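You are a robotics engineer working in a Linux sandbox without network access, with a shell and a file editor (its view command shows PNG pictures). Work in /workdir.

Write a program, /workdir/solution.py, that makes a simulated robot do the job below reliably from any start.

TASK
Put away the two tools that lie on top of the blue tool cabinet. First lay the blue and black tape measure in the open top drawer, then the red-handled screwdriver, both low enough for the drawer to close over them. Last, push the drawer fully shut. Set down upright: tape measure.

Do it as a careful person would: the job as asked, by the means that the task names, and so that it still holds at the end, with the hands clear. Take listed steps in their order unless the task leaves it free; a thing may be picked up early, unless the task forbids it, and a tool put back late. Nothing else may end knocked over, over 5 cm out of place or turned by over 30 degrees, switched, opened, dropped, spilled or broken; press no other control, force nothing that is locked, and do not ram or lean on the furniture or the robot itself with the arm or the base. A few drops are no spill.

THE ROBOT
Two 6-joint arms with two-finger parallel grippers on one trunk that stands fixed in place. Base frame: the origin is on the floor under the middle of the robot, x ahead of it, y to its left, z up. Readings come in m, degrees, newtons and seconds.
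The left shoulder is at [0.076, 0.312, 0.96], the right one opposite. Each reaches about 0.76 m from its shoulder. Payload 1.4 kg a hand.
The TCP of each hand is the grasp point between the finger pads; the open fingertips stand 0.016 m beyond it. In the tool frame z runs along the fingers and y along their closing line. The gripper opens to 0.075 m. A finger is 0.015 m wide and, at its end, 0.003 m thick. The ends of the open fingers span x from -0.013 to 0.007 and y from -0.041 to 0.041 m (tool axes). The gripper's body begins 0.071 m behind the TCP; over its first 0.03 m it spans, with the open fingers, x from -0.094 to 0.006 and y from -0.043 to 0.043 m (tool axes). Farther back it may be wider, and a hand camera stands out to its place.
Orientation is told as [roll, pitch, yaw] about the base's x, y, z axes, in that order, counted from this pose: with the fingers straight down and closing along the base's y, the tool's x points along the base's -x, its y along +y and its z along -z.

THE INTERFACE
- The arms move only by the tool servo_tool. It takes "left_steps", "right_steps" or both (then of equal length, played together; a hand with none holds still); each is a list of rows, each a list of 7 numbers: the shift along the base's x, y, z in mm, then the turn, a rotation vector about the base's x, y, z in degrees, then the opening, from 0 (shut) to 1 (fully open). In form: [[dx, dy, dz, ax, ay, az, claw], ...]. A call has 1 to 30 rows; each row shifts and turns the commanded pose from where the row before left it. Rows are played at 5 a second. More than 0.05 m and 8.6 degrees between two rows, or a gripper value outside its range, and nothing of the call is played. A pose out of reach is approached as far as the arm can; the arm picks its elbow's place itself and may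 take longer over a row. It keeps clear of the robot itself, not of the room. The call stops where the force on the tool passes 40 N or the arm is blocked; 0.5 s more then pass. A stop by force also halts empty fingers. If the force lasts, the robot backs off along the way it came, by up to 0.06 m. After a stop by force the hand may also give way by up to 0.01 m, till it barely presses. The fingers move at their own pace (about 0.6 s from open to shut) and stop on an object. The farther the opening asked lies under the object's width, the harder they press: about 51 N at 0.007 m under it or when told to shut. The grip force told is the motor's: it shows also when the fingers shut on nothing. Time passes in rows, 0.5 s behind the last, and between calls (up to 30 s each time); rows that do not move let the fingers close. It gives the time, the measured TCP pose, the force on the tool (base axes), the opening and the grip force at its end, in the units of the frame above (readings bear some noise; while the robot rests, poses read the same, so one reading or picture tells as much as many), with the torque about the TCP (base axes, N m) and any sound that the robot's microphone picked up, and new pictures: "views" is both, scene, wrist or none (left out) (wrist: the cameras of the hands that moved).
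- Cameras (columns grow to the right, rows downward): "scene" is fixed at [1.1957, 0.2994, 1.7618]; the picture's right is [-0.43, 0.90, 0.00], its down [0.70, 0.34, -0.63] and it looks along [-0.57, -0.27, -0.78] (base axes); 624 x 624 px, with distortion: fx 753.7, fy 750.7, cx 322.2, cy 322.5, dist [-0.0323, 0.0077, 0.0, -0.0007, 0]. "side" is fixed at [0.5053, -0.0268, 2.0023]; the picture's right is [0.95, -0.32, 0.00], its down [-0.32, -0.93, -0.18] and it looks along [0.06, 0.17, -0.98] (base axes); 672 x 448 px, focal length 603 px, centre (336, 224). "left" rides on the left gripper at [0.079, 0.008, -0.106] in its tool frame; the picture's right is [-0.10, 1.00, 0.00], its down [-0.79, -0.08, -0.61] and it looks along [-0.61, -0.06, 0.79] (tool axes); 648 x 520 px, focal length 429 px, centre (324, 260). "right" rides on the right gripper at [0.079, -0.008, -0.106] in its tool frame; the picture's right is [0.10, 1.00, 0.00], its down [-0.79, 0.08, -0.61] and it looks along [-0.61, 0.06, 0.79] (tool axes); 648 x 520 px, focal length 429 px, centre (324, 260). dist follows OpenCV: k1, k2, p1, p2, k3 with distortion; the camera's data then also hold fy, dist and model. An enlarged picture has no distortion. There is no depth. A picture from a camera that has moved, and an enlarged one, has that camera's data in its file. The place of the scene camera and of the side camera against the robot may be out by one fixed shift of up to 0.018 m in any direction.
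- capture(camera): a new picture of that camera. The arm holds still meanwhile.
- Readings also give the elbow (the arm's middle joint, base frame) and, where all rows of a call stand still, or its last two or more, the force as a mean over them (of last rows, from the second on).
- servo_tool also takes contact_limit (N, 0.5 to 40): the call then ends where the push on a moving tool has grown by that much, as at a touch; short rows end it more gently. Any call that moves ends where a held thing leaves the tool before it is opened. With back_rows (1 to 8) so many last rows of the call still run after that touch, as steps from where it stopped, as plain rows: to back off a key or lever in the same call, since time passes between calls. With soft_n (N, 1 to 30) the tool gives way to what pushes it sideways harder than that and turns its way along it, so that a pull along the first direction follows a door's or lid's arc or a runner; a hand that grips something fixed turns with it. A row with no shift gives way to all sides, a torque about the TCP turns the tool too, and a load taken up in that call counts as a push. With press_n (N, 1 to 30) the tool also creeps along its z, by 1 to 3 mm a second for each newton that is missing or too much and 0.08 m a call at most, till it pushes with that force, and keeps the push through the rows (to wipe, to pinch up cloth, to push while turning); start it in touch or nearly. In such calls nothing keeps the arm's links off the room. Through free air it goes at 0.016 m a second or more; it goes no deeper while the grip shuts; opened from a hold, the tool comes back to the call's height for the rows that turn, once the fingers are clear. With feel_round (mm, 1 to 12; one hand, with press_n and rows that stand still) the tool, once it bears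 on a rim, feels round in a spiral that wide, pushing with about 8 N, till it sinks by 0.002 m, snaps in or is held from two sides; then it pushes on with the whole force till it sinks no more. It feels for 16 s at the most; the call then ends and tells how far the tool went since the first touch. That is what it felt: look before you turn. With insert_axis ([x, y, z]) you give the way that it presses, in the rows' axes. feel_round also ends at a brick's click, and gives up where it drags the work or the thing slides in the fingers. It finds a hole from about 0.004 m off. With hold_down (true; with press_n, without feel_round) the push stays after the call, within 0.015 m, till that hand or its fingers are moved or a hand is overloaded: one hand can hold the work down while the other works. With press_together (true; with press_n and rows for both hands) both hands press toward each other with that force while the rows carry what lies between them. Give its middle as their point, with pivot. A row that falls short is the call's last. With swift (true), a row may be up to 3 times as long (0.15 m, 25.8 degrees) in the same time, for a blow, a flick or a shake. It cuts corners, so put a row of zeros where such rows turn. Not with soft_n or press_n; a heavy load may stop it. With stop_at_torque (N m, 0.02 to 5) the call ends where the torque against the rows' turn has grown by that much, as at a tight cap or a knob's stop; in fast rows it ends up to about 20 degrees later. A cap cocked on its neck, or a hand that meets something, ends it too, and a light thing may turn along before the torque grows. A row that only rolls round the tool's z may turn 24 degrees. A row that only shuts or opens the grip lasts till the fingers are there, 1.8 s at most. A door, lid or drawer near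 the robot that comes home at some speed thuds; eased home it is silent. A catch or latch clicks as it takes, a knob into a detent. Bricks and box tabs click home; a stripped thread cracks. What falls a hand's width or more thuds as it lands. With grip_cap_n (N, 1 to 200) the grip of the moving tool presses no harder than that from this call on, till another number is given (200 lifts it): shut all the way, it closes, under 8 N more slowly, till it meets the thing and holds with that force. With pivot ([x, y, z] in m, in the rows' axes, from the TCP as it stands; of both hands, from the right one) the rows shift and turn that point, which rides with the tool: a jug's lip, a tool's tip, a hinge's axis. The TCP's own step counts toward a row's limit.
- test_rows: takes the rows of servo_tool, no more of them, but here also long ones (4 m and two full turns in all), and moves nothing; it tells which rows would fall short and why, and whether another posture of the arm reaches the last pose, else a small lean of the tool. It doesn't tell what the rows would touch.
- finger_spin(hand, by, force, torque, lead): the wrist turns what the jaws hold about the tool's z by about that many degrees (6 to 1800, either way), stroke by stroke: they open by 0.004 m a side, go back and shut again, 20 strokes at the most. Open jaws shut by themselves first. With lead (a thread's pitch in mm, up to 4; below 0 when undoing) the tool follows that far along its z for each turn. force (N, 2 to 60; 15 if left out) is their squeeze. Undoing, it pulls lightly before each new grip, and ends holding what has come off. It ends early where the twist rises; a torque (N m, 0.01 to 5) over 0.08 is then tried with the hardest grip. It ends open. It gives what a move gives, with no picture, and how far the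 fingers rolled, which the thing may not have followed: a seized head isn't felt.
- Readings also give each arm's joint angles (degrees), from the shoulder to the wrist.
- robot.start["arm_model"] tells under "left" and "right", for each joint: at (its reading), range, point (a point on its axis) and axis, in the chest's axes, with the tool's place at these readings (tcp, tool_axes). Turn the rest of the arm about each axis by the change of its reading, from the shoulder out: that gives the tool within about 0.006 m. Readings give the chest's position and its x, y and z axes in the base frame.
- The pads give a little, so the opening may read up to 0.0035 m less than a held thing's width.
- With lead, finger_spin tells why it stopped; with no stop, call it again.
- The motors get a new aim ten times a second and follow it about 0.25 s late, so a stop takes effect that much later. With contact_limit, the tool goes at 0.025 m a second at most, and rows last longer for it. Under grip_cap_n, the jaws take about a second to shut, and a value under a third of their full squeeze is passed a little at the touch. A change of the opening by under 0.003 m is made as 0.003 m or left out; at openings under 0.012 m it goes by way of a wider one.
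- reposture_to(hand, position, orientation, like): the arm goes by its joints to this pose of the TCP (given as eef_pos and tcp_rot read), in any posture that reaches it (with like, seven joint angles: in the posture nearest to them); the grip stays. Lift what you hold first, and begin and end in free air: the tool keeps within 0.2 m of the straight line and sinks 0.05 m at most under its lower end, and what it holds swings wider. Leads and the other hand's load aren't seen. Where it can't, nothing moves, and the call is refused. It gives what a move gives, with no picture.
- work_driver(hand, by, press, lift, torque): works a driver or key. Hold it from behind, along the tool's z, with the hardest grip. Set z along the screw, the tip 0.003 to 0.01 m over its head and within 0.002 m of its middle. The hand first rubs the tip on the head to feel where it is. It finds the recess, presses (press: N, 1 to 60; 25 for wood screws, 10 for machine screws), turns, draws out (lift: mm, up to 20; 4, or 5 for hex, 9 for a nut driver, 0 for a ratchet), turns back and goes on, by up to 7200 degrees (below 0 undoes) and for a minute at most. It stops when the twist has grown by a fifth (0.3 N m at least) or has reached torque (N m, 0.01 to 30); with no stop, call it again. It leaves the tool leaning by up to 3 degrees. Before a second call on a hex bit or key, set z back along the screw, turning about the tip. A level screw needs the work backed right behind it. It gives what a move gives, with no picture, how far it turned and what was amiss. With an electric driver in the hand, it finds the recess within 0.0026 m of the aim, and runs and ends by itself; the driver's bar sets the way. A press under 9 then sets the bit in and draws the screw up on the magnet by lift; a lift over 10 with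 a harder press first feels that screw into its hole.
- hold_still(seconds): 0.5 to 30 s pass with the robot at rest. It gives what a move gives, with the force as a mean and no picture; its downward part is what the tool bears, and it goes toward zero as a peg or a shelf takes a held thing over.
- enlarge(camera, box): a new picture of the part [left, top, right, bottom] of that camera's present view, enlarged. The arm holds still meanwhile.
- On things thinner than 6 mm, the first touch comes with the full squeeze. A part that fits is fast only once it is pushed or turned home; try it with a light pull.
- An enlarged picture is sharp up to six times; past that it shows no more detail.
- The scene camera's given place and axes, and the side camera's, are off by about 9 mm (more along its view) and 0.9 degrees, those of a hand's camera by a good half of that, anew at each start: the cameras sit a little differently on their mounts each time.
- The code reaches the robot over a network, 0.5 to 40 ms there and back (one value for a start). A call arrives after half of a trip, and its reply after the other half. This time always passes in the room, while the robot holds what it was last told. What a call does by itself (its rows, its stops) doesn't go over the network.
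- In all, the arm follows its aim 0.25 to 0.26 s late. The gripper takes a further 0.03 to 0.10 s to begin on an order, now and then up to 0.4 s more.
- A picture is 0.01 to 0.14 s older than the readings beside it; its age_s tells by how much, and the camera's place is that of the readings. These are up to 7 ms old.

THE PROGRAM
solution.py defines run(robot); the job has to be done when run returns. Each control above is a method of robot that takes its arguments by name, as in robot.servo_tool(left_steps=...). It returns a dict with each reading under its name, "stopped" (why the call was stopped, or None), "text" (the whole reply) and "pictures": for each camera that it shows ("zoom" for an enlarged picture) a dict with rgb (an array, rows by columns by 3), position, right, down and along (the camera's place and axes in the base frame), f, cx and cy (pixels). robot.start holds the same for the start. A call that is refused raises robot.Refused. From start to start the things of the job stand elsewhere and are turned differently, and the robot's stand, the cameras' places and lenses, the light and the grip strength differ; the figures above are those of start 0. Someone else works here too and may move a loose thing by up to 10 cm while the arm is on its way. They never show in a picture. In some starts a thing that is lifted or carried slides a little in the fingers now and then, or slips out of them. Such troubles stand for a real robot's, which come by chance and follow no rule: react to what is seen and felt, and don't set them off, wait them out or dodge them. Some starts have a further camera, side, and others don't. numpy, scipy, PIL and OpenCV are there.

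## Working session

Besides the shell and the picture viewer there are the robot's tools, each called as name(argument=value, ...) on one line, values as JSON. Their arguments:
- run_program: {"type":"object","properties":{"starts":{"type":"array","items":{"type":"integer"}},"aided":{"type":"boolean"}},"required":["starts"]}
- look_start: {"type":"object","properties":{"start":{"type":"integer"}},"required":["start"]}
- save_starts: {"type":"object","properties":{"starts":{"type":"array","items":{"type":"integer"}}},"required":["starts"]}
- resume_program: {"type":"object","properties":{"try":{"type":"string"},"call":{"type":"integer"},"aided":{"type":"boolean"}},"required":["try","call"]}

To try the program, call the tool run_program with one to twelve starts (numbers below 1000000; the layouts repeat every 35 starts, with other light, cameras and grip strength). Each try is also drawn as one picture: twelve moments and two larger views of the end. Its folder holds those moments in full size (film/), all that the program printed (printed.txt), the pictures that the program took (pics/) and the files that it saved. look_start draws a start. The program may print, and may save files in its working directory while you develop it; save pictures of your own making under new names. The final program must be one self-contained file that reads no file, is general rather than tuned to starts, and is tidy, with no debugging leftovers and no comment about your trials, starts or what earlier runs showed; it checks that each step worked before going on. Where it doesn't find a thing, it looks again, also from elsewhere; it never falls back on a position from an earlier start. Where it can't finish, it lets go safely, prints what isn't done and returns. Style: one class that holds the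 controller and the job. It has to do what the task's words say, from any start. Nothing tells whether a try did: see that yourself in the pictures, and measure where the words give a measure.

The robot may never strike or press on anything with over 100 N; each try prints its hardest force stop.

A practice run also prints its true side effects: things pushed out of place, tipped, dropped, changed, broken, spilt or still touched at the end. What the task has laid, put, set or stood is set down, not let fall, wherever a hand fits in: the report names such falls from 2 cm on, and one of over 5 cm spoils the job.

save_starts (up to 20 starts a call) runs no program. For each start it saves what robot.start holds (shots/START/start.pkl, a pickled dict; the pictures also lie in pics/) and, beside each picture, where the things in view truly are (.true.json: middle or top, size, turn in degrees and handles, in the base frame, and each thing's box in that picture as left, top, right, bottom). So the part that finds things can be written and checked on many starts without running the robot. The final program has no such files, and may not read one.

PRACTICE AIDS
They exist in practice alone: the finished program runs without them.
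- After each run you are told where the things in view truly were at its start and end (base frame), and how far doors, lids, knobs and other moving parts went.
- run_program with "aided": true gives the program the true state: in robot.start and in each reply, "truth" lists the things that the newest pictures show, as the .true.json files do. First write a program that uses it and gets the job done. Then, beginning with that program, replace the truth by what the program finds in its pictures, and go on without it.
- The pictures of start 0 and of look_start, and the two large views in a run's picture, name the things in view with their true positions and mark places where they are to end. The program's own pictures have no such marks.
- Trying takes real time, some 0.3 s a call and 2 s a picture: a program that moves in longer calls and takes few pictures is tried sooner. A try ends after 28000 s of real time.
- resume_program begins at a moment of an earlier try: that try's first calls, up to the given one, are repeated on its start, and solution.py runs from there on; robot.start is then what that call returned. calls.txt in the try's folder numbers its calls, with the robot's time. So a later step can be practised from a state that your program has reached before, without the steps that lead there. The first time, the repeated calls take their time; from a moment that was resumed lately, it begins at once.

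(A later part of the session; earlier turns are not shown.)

```bash
cd /workdir && ls . parts dev runs && wc -l parts/* && cat dev/build.sh
```

```text
.:
dev
parts
pics
runs
shots
solution.py
start0
view

dev:
D.pkl
base.py
build.sh
calib.pkl
calib.py
calib2.py
calib3.py
data.py
e2.py
e3.py
e4.py
e5.py
e6.py
fake.py
fitdims.py
fixedposes.pkl
lib.py
list.py
log.py
mont.py
rakeall.sh
reach.py
sheet.py
show.py
t.py
t_cab.py
t_map.py
t_plan.py
t_rad.py
t_rake.py
t_things.py
tools.py
x_drag.py
x_flip.py
x_resume.py

parts:
p1_geometry.py
p2_vision.py
p3_things.py
p4_plans.py
p5_job.py
p6_job.py

runs:
002_start15
003_start12
004_start12
005_start12
006_start12
007_start12
008_start0
008_start12
008_start16
008_start2
008_start5
009_start12
009_start7
010_start7
011_start0
011_start12
012_start0
012_start14
012_start17
012_start3
013_start14
014_start0
014_start14
014_start16
014_start3
014_start4
015_start17
016_start12
016_start14
016_start17
017_start12
017_start17
  233 parts/p1_geometry.py
  284 parts/p2_vision.py
  209 parts/p3_things.py
  169 parts/p4_plans.py
  344 parts/p5_job.py
  432 parts/p6_job.py
 1671 total
cd /workdir; cat parts/p*.py dev/log.py "$@" > solution.py; python3 -m py_compile solution.py && rm -rf __pycache__ && echo built
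```

```bash
cd /workdir && cat parts/p1*.py parts/p2*.py
```

```text
"""Put the tape measure and the screwdriver away in the tool cabinet, then shut its drawer.

Lengths are in metres and angles in degrees; poses are 4 x 4 matrices. Things, cameras and plans
live in the cabinet's frame: its origin is on the floor under the middle of the cabinet's front,
x runs along the front and y into the cabinet.

A thing that lies too far away to be grasped is first drawn nearer with the ruler from the drawer,
and the ruler is laid back where it was.
"""
from contextlib import suppress

import cv2
import numpy as np
from scipy.optimize import least_squares
from scipy.sparse.csgraph import shortest_path
from scipy.spatial.transform import Rotation

# ---------------------------------------------------------------- poses

X, Y, Z = 0, 1, 2


def turn(axis, degrees):
    """Rotations about one axis, for any array of angles."""
    angle = np.radians(np.asarray(degrees, float))
    pose = np.tile(np.eye(4), angle.shape + (1, 1))
    i, j = (axis + 1) % 3, (axis + 2) % 3
    pose[..., i, i] = pose[..., j, j] = np.cos(angle)
    pose[..., j, i] = np.sin(angle)
    pose[..., i, j] = -np.sin(angle)
    return pose


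def shift(x, y, z):
    """Translations, for any arrays of coordinates."""
    offset = np.stack(np.broadcast_arrays(x, y, z), -1)
    pose = np.tile(np.eye(4), offset.shape[:-1] + (1, 1))
    pose[..., :3, 3] = offset
    return pose


def nudge(step):
    """Poses from six numbers each: a rotation vector in radians, then a translation."""
    step = np.asarray(step, float)
    pose = shift(step[..., 3], step[..., 4], step[..., 5])
    rotation = Rotation.from_rotvec(step[..., :3].reshape(-1, 3)).as_matrix()
    pose[..., :3, :3] = rotation.reshape(pose[..., :3, :3].shape)
    return pose


def difference(pose, start):
    """The rotation vector and the translation that lead from start to pose, in their parent's axes."""
    rotation = Rotation.from_matrix(pose[:3, :3] @ start[:3, :3].T).as_rotvec()
    return np.r_[rotation, pose[:3, 3] - start[:3, 3]]


def advance(start, step):
    """The inverse of difference: start, turned about its own origin and shifted."""
    pose = nudge(step)
    pose[..., :3, :3] = pose[..., :3, :3] @ start[:3, :3]
    pose[..., :3, 3] += start[:3, 3]
    return pose


def inverse(pose):
    return np.linalg.inv(pose)


def carry(pose, points):
    """The points (n, 3), taken along by each of the poses."""
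    return np.asarray(points, float) @ np.swapaxes(pose[..., :3, :3], -1, -2) + pose[..., None, :3, 3]


def flat(place, height=0.0):
    """Poses from places (x, y, heading) on a level surface."""
    place = np.asarray(place, float)
    return shift(place[..., 0], place[..., 1], height) @ turn(Z, place[..., 2])


def place_of(pose):
    heading = np.degrees(np.arctan2(pose[..., 1, 0], pose[..., 0, 0]))
    return np.stack([pose[..., 0, 3], pose[..., 1, 3], heading], -1)


def wrap(degrees, period=360):
    return (degrees + period / 2) % period - period / 2


def grid(*axes):
    """Every combination of the axes' values, as one flat array per axis."""
    return [values.ravel() for values in np.meshgrid(*axes, indexing='ij')]


def beads(start, end, count):
    """Spheres (x, y, z, radius) evenly spaced from one to another."""
    return np.linspace(start, end, count)


# ---------------------------------------------------------------- the arms

HANDS = ('left', 'right')
MIRROR = {'left': -1, 'right': 1}
YAW_AXIS = {'left': np.array([0.06, 0.3, 0.96]), 'right': np.array([0.06, -0.3, 0.96])}
SHOULDER, UPPER_ARM, FOREARM, WRIST, CRANK = 0.02, 0.264, 0.2523, 0.074, 13.76
TOOL = np.array([0.044, 0.0, 0.1663])
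JOINT_LOW = np.array([-140, -80, 2, -88, 10, -118.0])
JOINT_HIGH = np.array([140, 110, 160, 89, 170, 118.0])
FRICTION = np.array([0.22, 0.5, 0.47, 0.33, 0.27, 0.32])  # by how much each joint trails its command
DOWN = turn(Y, 180)
OPEN = 0.075
FINGERTIP = np.array([0.002, 0.0, 0.016])


def links(hand, joints):
    """The poses of the upper arm, forearm, wrist and tool in the base frame."""
    q, mirror = np.moveaxis(np.asarray(joints, float), -1, 0), MIRROR[hand]
    upper = shift(*YAW_AXIS[hand]) @ turn(Z, mirror * q[0]) @ shift(SHOULDER, 0, 0) @ turn(Y, q[1])
    fore = upper @ shift(0, 0, UPPER_ARM) @ turn(Y, q[2] - CRANK)
    wrist = fore @ shift(0, 0, FOREARM) @ turn(Y, q[3] + CRANK) @ shift(0, 0, WRIST)
    tool = wrist @ turn(X, mirror * (q[4] - 90)) @ turn(Z, mirror * q[5]) @ shift(*TOOL)
    return upper, fore, wrist, tool


def joints_for(hand, tool, offset=0.0):
    """Joint angles for tool poses in the base frame, and their margin to the limits and to full stretch."""
    mirror = MIRROR[hand]
    wrist = carry(tool, [-TOOL])[..., 0, :] - YAW_AXIS[hand]
    azimuth = np.degrees(np.arctan2(wrist[..., 1], wrist[..., 0]))
    local = turn(Z, -azimuth) @ tool
    pitch = np.degrees(np.arctan2(local[..., 0, 2], local[..., 2, 2])) % 360
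    local = turn(Y, -pitch) @ local
    yaw = np.degrees(np.arctan2(-local[..., 1, 2], local[..., 2, 2]))
    roll = np.degrees(np.arctan2(-local[..., 0, 1], local[..., 0, 0]))
    out = np.hypot(wrist[..., 0], wrist[..., 1]) - SHOULDER - WRIST * np.sin(np.radians(pitch))
    up = wrist[..., 2] - WRIST * np.cos(np.radians(pitch))
    cosine = (out ** 2 + up ** 2 - UPPER_ARM ** 2 - FOREARM ** 2) / (2 * UPPER_ARM * FOREARM)
    bend = np.arccos(np.clip(cosine, -1, 1))
    lag = np.arctan2(FOREARM * np.sin(bend), UPPER_ARM + FOREARM * np.cos(bend))
    shoulder, elbow = np.degrees(np.arctan2(out, up) - lag), np.degrees(bend) + CRANK
    joints = np.stack([mirror * azimuth, shoulder, elbow, pitch - shoulder - elbow,
                       90 + mirror * yaw, mirror * roll], -1)
    stretch = np.where(cosine < 1, (np.degrees(bend) - 10) / 2, -5 - 100 * (cosine - 1))
    limits = np.minimum(joints - offset - JOINT_LOW, JOINT_HIGH - joints + offset).min(-1)
    return joints, np.minimum(limits, stretch)


def gripper_parts(hand, gap):
    """Spheres in the tool's frame: one finger, the other, the body, the motors and the camera."""
    finger = np.vstack([beads((0.001, 0.0015, 0.014, 0.002), (-0.002, 0.004, -0.012, 0.005), 4),
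                        beads((-0.003, 0.007, -0.026, 0.007), (-0.008, 0.012, -0.058, 0.012), 3),
                        beads((-0.008, 0.0015, 0.014, 0.002), (-0.055, 0.008, -0.042, 0.008), 5),
                        beads((-0.04, 0.012, -0.058, 0.012), (-0.09, 0.008, -0.062, 0.012), 3)])
    finger[:, 1] += gap / 2
    body = np.vstack([beads((-0.008, y, -0.079, 0.015), (-0.08, y, -0.079, 0.015), 4) for y in (-0.029, 0, 0.029)])
    motors = beads((-0.044, 0, -0.105, 0.031), (-0.044, 0, -0.165, 0.032), 3)
    side = -0.008 * MIRROR[hand]
    camera = np.vstack([beads((-0.005, 0, -0.121, 0.006), (0.065, side, -0.121, 0.006), 6),
                        [(0.0865, side, -0.119, 0.018)]])
    return [finger, finger * [1, -1, 1, 1], body, motors, camera]


TRUNK = np.array([[(-0.15, -0.40, 0.80), (0.135, 0.40, 0.89)], [(-0.12, -0.06, 0.80), (0.06, 0.06, 2.0)],
                  [(0.02, 0.26, 0.89), (0.10, 0.34, 0.98)], [(0.02, -0.34, 0.89), (0.10, -0.26, 0.98)]])
LINK_BOXES = [[[(-0.04, -0.04, 0), (0.04, 0.04, 0.3)]], [[(-0.085, -0.04, -0.04), (0.04, 0.04, 0.29)]],
              [[(-0.1, -0.04, -0.08), (0.04, 0.04, 0.04)]], [[(-0.105, -0.062, -0.19), (0.105, 0.062, 0.017)]]]
ARM_PARTS = [beads((0, 0, 0.14, 0.04), (0, 0, UPPER_ARM, 0.042), 3),
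             beads((-0.05, 0, 0.05, 0.038), (0, 0, FOREARM, 0.038), 6),
             np.array([(-0.062, 0, 0, 0.039), (-0.02, 0, -0.04, 0.036)])]


def moved_spheres(pose, spheres):
    centres = carry(pose, spheres[:, :3])
    return np.concatenate([centres, np.broadcast_to(spheres[:, 3:], centres.shape[:-1] + (1,))], -1)


def arm_parts(hand, joints, gap, base):
    """The spheres of the gripper's and the arm's parts; base is the robot's pose in the wanted frame."""
    *arm, tool = links(hand, joints)
    return ([moved_spheres(base @ tool, part) for part in gripper_parts(hand, gap)]
            + [moved_spheres(base @ link, part) for link, part in zip(arm, ARM_PARTS)])


def gaps(spheres, obstacles):
    """The distance from each sphere to the nearest obstacle, each a pose with its boxes (n, 2, 3)."""
    listed = spheres.reshape(-1, 4)
    nearest = np.full(len(listed), 9.0, np.float32)
    for pose, boxes in obstacles:
        centres = carry(inverse(pose), listed[:, :3]).T.astype(np.float32, order='C')
        for low, high in np.asarray(boxes, np.float32)[..., None]:
            beyond = np.maximum(low - centres, centres - high)
            outside = np.sqrt((np.maximum(beyond, 0) ** 2).sum(0))
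            nearest = np.minimum(nearest, outside + np.minimum(beyond.max(0), 0))
    return (nearest - listed[:, 3]).reshape(spheres.shape[:-1])


# ---------------------------------------------------------------- the cabinet

TOP, RIM, FLOOR = 0.96, 0.967, 0.852
HALF_WIDTH, DEPTH, RIM_WIDTH = 0.34, 0.46, 0.009
DRAWER_HALF_WIDTH, DRAWER_INSIDE, DRAWER_TRAVEL = 0.3, 0.018, 0.375
PULL_FRONT, PULL_HEIGHT = -0.037, 0.912
OTHER, BLUE, MIXED = 0, 1, 2


def cabinet_boxes(opening):
    """The cabinet as boxes (n, 2, 3), with the drawer drawn out that far, and how each box looks."""
    a, t, d, s = HALF_WIDTH, RIM_WIDTH, DRAWER_HALF_WIDTH, opening
    below = TOP - 1e-4
    parts = [((-a, 0, 0.95), (a, t, RIM), BLUE),
             ((-a, DEPTH - t, 0.95), (a, DEPTH, RIM), BLUE),
             ((-a, 0, 0.9285), (a, DEPTH, below), BLUE),
             ((-a, DEPTH - t, 0.2), (a, DEPTH, below), BLUE),
             ((t - a, t, 0.955), (a - t, DEPTH - t, TOP), OTHER),
             ((-0.3145, 0.0017 - s, 0.845), (0.3145, 0.016 - s, 0.925), BLUE),
             ((-0.292, PULL_FRONT - s, 0.902), (0.292, 0.0017 - s, 0.923), OTHER),
             ((-d, 0.016 - s, 0.846), (d, 0.422 - s, FLOOR), OTHER),
             ((-d, 0.0159 - s, 0.846), (d, DRAWER_INSIDE - s, 0.908), OTHER),
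             ((-d, 0.03, 0.84), (d, DEPTH - t, 0.9285), OTHER),
             ((-0.317, PULL_FRONT, 0.2), (0.317, 0.03, 0.84), MIXED)]
    for side in (-1, 1):
        parts += [((side * a, 0, 0.95), (side * (a - t), DEPTH, RIM), BLUE),
                  ((side * a, 0, 0.2), (side * 0.317, DEPTH, below), BLUE),
                  ((side * d, 0.016 - s, 0.846), (side * 0.303, 0.422 - s, 0.908), OTHER),
                  ((side * 0.303, 0.016 - s, 0.846), (side * 0.316, 0.422 - s, 0.89), MIXED)]
    return np.sort([part[:2] for part in parts], axis=1), np.array([part[2] for part in parts])


def room_boxes(opening):
    """What the arms have to keep clear of: first the surfaces that things lie on, then the rest and the wall."""
    boxes, _ = cabinet_boxes(opening)
    body = [(-HALF_WIDTH, 0, 0), (HALF_WIDTH, DEPTH, TOP - 0.025)]
    wall = [(-2, DEPTH + 0.02, 0), (2, 1, 2)]
    return boxes[[2, 7]], np.vstack([boxes[[0, 1, 5, 6, 10, 11, 13, 14, 15, 17, 18]], [body, wall]])
# ---------------------------------------------------------------- pictures

def view_of(picture):
    """A picture with its lens, its given pose in the base frame and maps of how blue and red it is."""
    pose = shift(*picture['position'])
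    axes = np.array([picture['right'], picture['down'], picture['along']], float).T
    pose[:3, :3] = Rotation.from_matrix(axes).as_matrix()
    rgb = cv2.GaussianBlur(picture['rgb'].astype(np.float32), (0, 0), 0.6)
    some = rgb[::4, ::4].reshape(-1, 3) + 1
    greys = some[(np.ptp(some, axis=1) < 0.25 * some.max(1)) & (some.max(1) < 245)]
    if len(greys):
        rgb /= np.median(greys / greys.mean(1, keepdims=True), axis=0)
    red, green, blue = np.moveaxis(rgb, -1, 0)
    return {'given': pose, 'pose': pose, 'rgb': rgb,
            'focal': np.array([picture['f'], picture.get('fy', picture['f'])], float),
            'centre': np.array([picture['cx'], picture['cy']], float),
            'lens': np.array(picture.get('dist', np.zeros(5)), float),
            'blue': (blue - red) / (blue + red + 20),
            'red': (red - np.maximum(green, blue)) / (red + green + 20),
            'hidden': np.zeros(red.shape, np.uint8)}


def project(view, points, pose=None):
    """The pixels and depths of the points, seen from the view's pose or from other poses."""
    local = carry(inverse(view['pose'] if pose is None else pose), points)
    depth = local[..., 2]
    x, y = np.clip(np.moveaxis(local[..., :2], -1, 0) / np.maximum(depth, 0.01), -3, 3)
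    k1, k2, p1, p2, k3 = view['lens']
    r2 = x * x + y * y
    gain = 1 + r2 * (k1 + r2 * (k2 + r2 * k3))
    bent = np.stack([x * gain + 2 * p1 * x * y + p2 * (r2 + 2 * x * x),
                     y * gain + 2 * p2 * x * y + p1 * (r2 + 2 * y * y)], -1)
    return bent * view['focal'] + view['centre'], depth


def rays(view, pixels):
    """The directions of the pixels (n, 2), each one unit deep."""
    plain = (np.asarray(pixels, float) - view['centre']) / view['focal']
    if view['lens'].any() and len(plain):
        plain = cv2.undistortPoints(plain[:, None], np.eye(3), view['lens'])[:, 0]
    return np.c_[plain, np.ones(len(plain))] @ view['pose'][:3, :3].T


def on_plane(view, pixels, height):
    """Where the pixels' rays meet a level plane; far away for those that do not."""
    origin, direction = view['pose'][:3, 3], rays(view, pixels)
    depth = (height - origin[2]) / np.where(np.abs(direction[:, 2]) < 1e-6, 1e-6, direction[:, 2])
    return origin + direction * np.where(depth > 0, depth, 99)[:, None]


def sample(image, pixels, outside=0.0):
    """The image's values at the pixels (..., 2)."""
    listed = np.asarray(pixels, np.float32).reshape(-1, 2)
    padded = np.pad(listed, ((0, 1000 - len(listed) % 1000), (0, 0))).reshape(-1, 1000, 2)
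    values = cv2.remap(image, padded, None, cv2.INTER_LINEAR, borderValue=(outside,) * 4)
    return values.reshape((-1,) + image.shape[2:])[:len(listed)].reshape(np.shape(pixels)[:-1] + image.shape[2:])


def first_hits(origin, directions, boxes):
    """For each ray, the first box that it meets and the depth there (infinite for none)."""
    scale = 1 / np.where(np.abs(directions) < 1e-9, 1e-9, directions)[:, None]
    one, other = (boxes[:, 0] - origin) * scale, (boxes[:, 1] - origin) * scale
    enter, leave = np.minimum(one, other).max(2), np.maximum(one, other).min(2)
    enter = np.where((enter < leave) & (enter > 0), enter, np.inf)
    return enter.argmin(1), enter.min(1)


def cover(view, parts, slack=0.0):
    """Marks what the parts, each a group of spheres, hide in the view."""
    ring = np.stack([np.cos(np.arange(8) * np.pi / 4), np.sin(np.arange(8) * np.pi / 4)], 1)
    for spheres in parts:
        pixels, depth = project(view, spheres[:, :3])
        ahead = depth > spheres[:, 3] + 0.012
        if ahead.any():
            radius = (spheres[ahead, 3] + slack) * view['focal'][0] / depth[ahead]
            outline = (pixels[ahead, None] + radius[:, None, None] * ring).reshape(-1, 2)
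            cv2.fillConvexPoly(view['hidden'], cv2.convexHull(outline.round().astype(np.int32)), 1)


def in_picture(view, points, pose=None):
    """Which of the points the view has in its picture, clear of the robot."""
    pixels, depth = project(view, points, pose)
    return (depth > 0.03) & (sample(view['hidden'], pixels, 1) == 0)


def climb(rate, starts, spread, random):
    """Random search for the numbers that rate best: from several unlike starts, in ever smaller steps."""
    ranked, best = starts[np.argsort(-rate(starts))], []
    while len(ranked) and len(best) < 24:
        best.append(ranked[0])
        ranked = ranked[np.abs((ranked - ranked[0]) / spread).max(1) > 2]
    best = np.array(best)
    for shrink in np.geomspace(1, 0.05, 10):
        steps = random.normal(size=(len(best), 300 // len(best), len(spread))) * spread * shrink
        steps[:, 0] = 0
        trials = best[:, None] + steps
        ratings = rate(trials.reshape(-1, len(spread))).reshape(len(best), -1)
        order = np.argsort(-ratings.max(1))[:max(1, int(24 * shrink))]
        best = trials[order, ratings.argmax(1)[order]]
    return best[0]


# ---------------------------------------------------------------- outlines

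def across(view, points, directions):
    """The points' pixels and depths, and the picture's unit normals to the directions there."""
    pixels, depth = project(view, points)
    along = project(view, points + 1e-3 * directions)[0] - pixels
    return pixels, depth, along[:, ::-1] * [1, -1] / (np.linalg.norm(along, axis=1)[:, None] + 1e-12)


def cabinet_outline(view, opening):
    """Points on the cabinet's edges where the view has blue on one side only, and normals leaving the blue."""
    boxes, looks = cabinet_boxes(opening)
    points, directions = [], []
    for low, high in boxes[[0, 1, 2, 3, 4, 5, 11, 12, 15, 16]]:
        for axis, first, second in zip(*grid(range(3), (0, 1), (0, 1))):
            count = int((high - low)[axis] / (0.004 if axis == Y and high[Y] < 0 else 0.012))
            share = np.zeros((count, 3))
            share[:, axis] = (np.arange(count) + 0.5) / max(count, 1)
            share[:, (axis + 1) % 3], share[:, (axis + 2) % 3] = first, second
            points.append(low + share * (high - low))
            directions.append(np.tile(np.eye(3)[axis], (count, 1)))
    points, directions = np.vstack(points), np.vstack(directions)
    _, single = np.unique(points.round(4), axis=0, return_index=True)
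    points, directions = points[single], directions[single]
    origin, (pixels, depth) = view['pose'][:3, 3], project(view, points)
    seen = ((points[:, 2] > FLOOR) & (depth > 0.04) & (np.abs(pixels / view['centre'] - 1).max(1) < 1.3)
            & ((1 - first_hits(origin, points - origin, boxes)[1]) * depth < 0.005))
    points = points[seen]
    pixels, depth, normals = across(view, points, directions[seen])
    sides, misses = [], []
    for side in (-0.3, 0.3):
        box, hit = first_hits(origin, rays(view, pixels + side * normals), boxes)
        sides.append(np.where(np.isfinite(hit), looks[box], OTHER))
        misses.append(np.abs(hit - depth))
    edge = (sides[0] + sides[1] == BLUE) & (np.minimum(*misses) < 0.01)
    return points[edge], (normals * np.where(sides[0] == BLUE, 1, -1)[:, None])[edge]


def find_edges(view, points, normals, reach):
    """Looks up to reach pixels along the normals for where the blue ends: the pixels, and which were found."""
    pixels, _ = project(view, points)
    steps = np.arange(-reach - 1.5, reach + 1.6, 0.5)
    beside = np.array([-2, 0, 2])[:, None] * (normals[:, ::-1] * [1, -1])[:, None, None]
    profile = sample(view['blue'], pixels[:, None, None] + steps[:, None, None] * normals[:, None, None] + beside,
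                     np.nan).mean(2)
    fall = np.nan_to_num(profile[:, :-4] - profile[:, 4:])
    before, here, after, steps = fall[:, :-2], fall[:, 1:-1], fall[:, 2:], steps[3:-3]
    peaks = np.where((here >= before) & (here > after), here, 0)
    best = np.arange(len(points)), (np.minimum(peaks, 0.2) * np.exp(-0.5 * (steps / reach) ** 2)).argmax(1)
    fraction = (before - after)[best] / ((before - 2 * here + after)[best] - 1e-9)
    offsets = steps[best[1]] + 0.25 * np.clip(fraction, -1, 1)
    return pixels + offsets[:, None] * normals, peaks[best] > 0.06


def edge_errors(view, edges, pose):
    """How far, in pixels, the model's points lie from the edges found for them, seen from that pose."""
    points, pixels, normals = edges
    return ((project(view, points, pose)[0] - pixels) * normals).sum(-1)


def softened(errors, scale):
    """Errors whose squares grow ever more slowly beyond the scale, so that outliers count for little."""
    return np.sign(errors) * np.sqrt(np.log1p((errors / scale) ** 2))


def edge_strength(view, outline, poses, blur):
    """For each pose of the view, about how many of the outline's points lie on an edge of the blue."""
    if blur not in view:
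        view[blur] = np.where(view['hidden'], np.nan, cv2.GaussianBlur(view['blue'], (0, 0), blur))
    points, normals = outline
    pixels, _ = project(view, points, poses)
    inner, outer = (sample(view[blur], pixels + side * (blur + 1) * normals, np.nan) for side in (-1, 1))
    return np.clip(np.nan_to_num(inner - outer) / (0.25 / np.sqrt(blur + 1)), -0.5, 1).sum(-1)


def align(view, outline, expected, pivot, spread, random):
    """Searches for the view's pose that puts the outline on the picture's edges.

    Spread is how far it may well be from the expected pose: three angles about the pivot, three lengths."""
    scale = np.r_[np.radians(spread[:3]), spread[3:]]

    def posed(steps):
        return shift(*pivot) @ nudge(steps * scale) @ shift(*-pivot) @ expected

    best, view['pose'] = np.zeros(6), expected
    for blur, width in ((5, 1.3), (2.5, 0.4), (1, 0.15)):
        lines = [values[::2] for values in outline(view)]
        best = climb(lambda steps: edge_strength(view, lines, posed(steps), blur) - 0.7 * (steps ** 2).sum(1),
                     best + width * random.normal(size=(int(1500 * width), 6)), np.full(6, 0.4 * width), random)
        view['pose'] = posed(best)


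def match_edges(view, outline, reach):
    """Notes in the view the picture's edges near the outline, and how much of the outline lies on one."""
    points, normals = outline(view)
    seen = in_picture(view, points)
    pixels, found = find_edges(view, points, normals, reach)
    view['edges'] = tuple(values[found & seen] for values in (points, pixels, normals))
    view['count'] = int((np.abs(edge_errors(view, view['edges'], view['pose'])) < 2).sum())
    view['share'] = view['count'] / (seen.sum() + 3)


def register(view, outline, reaches, expected, spread):
    """Refines the view's pose on the outline; spread is as for align, with the angles about the camera."""
    scale = np.r_[np.radians(spread[:3]), spread[3:], 0.4]
    step = np.r_[difference(view['pose'], expected), 0]

    def errors(trial, reach):
        misses = edge_errors(view, view['edges'], advance(expected, trial[:6])) + trial[6]
        return np.r_[0.4 * softened(misses, max(0.8, reach / 3)), trial / scale]

    for reach in reaches:
        match_edges(view, outline, reach)
        step = least_squares(errors, step, x_scale=scale, max_nfev=25, args=(reach,)).x
        view['pose'] = advance(expected, step[:6])
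    match_edges(view, outline, 2)


def cabinet_guesses(view, count):
    """Likely poses of the robot in the cabinet's frame, from the blue rim and drawer front seen from above."""
    cell, half, shape = 0.01, 64, (360, 320)
    plan = np.array([-1.2, -1.8]) + cell * np.indices(shape)[::-1].reshape(2, -1).T

    def from_above(height):
        pixels, depth = project(view, np.c_[plan, np.full(len(plan), height)], view['given'])
        seen = (depth > 0.1) & (np.abs((pixels - view['centre']) / view['focal']).max(1) < 1)
        blue = np.clip((sample(cv2.dilate(view['blue'], np.ones((5, 5))), pixels) - 0.08) / 0.12, 0, 1) * seen
        return cv2.dilate(blue.reshape(shape), np.ones((2, 2)))

    def drawn(heading, lines, size):
        pattern = np.zeros((2 * size + 1, 2 * size + 1), np.float32)
        for corners, weight in lines:
            points = carry(turn(Z, heading), [(x, y, 0) for x, y in corners])[:, :2] / cell + size
            cv2.polylines(pattern, [points.round().astype(np.int32)], False, weight)
        return pattern

    def frame(inset):
        a, front, back = HALF_WIDTH - inset, inset, DEPTH - inset
        return [(-a, front), (a, front), (a, back), (-a, back), (-a, front)]

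    rim_map, front_map, found = from_above(RIM), from_above(0.925), []
    for heading in np.arange(0, 360, 2.5):
        rim = drawn(heading, [(frame(0.005), 1), (frame(0.045), -1)], half)
        front = drawn(heading, [([(-0.3, -0.26), (0.3, -0.26)], 1), ([(-0.3, -0.2), (0.3, -0.2)], -1)], half)
        slide = drawn(heading, [([(0, -0.11), (0, 0.11)], 1)], 12).astype(np.uint8)
        score = cv2.filter2D(rim_map, -1, rim) + cv2.dilate(cv2.filter2D(front_map, -1, front), slide)
        before = (plan @ turn(Z, heading)[:2, 1] > -DEPTH / 2).reshape(shape)
        found.append(((score * before).max(), *plan[(score * before).argmax()], heading))
    guesses = []
    for _, *place in sorted(found, reverse=True):
        if all(abs(wrap(place[2] - other[2])) > 10 for other in guesses):
            guesses.append(place)
    return inverse(flat(guesses[:count]))


def drawer_opening(views):
    """How far the open drawer stands out, from the outline of its blue front."""
    openings, votes = np.arange(0.08, DRAWER_TRAVEL + 0.01, 0.001), 0
    for view in views:
        points, normals = cabinet_outline(view, 0.25)
        front = points[:, 1] < -0.1
        votes += edge_strength(view, (points[front], normals[front]), shift(0, openings - 0.25, 0) @ view['pose'], 1)
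    return openings[votes.argmax()]


def fit_cabinet(views, base, random):
    """Fits the fixed views to the cabinet, from a guess at the robot's pose; gives their agreement and the opening."""
    def rim(view):
        points, normals = cabinet_outline(view, 0.25)
        return points[points[:, 1] > -0.1], normals[points[:, 1] > -0.1]

    def whole(view):
        return cabinet_outline(view, opening)

    middle = np.array([0, 0.1, TOP])
    for view in views:
        align(view, rim, base @ view['given'], middle, (0.5, 0.5, 1.5, 0.05, 0.03, 0.012), random)
    opening = drawer_opening(views)
    for view in views:
        align(view, whole, view['pose'], middle, (0.4, 0.4, 0.4, 0.008, 0.005, 0.012), random)
        register(view, whole, (5, 3, 2), base @ view['given'], (0.5, 0.5, 3, 0.08, 0.08, 0.008))
    return sum(view['count'] * (1 - 0.4 / (view['share'] + 0.01)) for view in views), drawer_opening(views)
```

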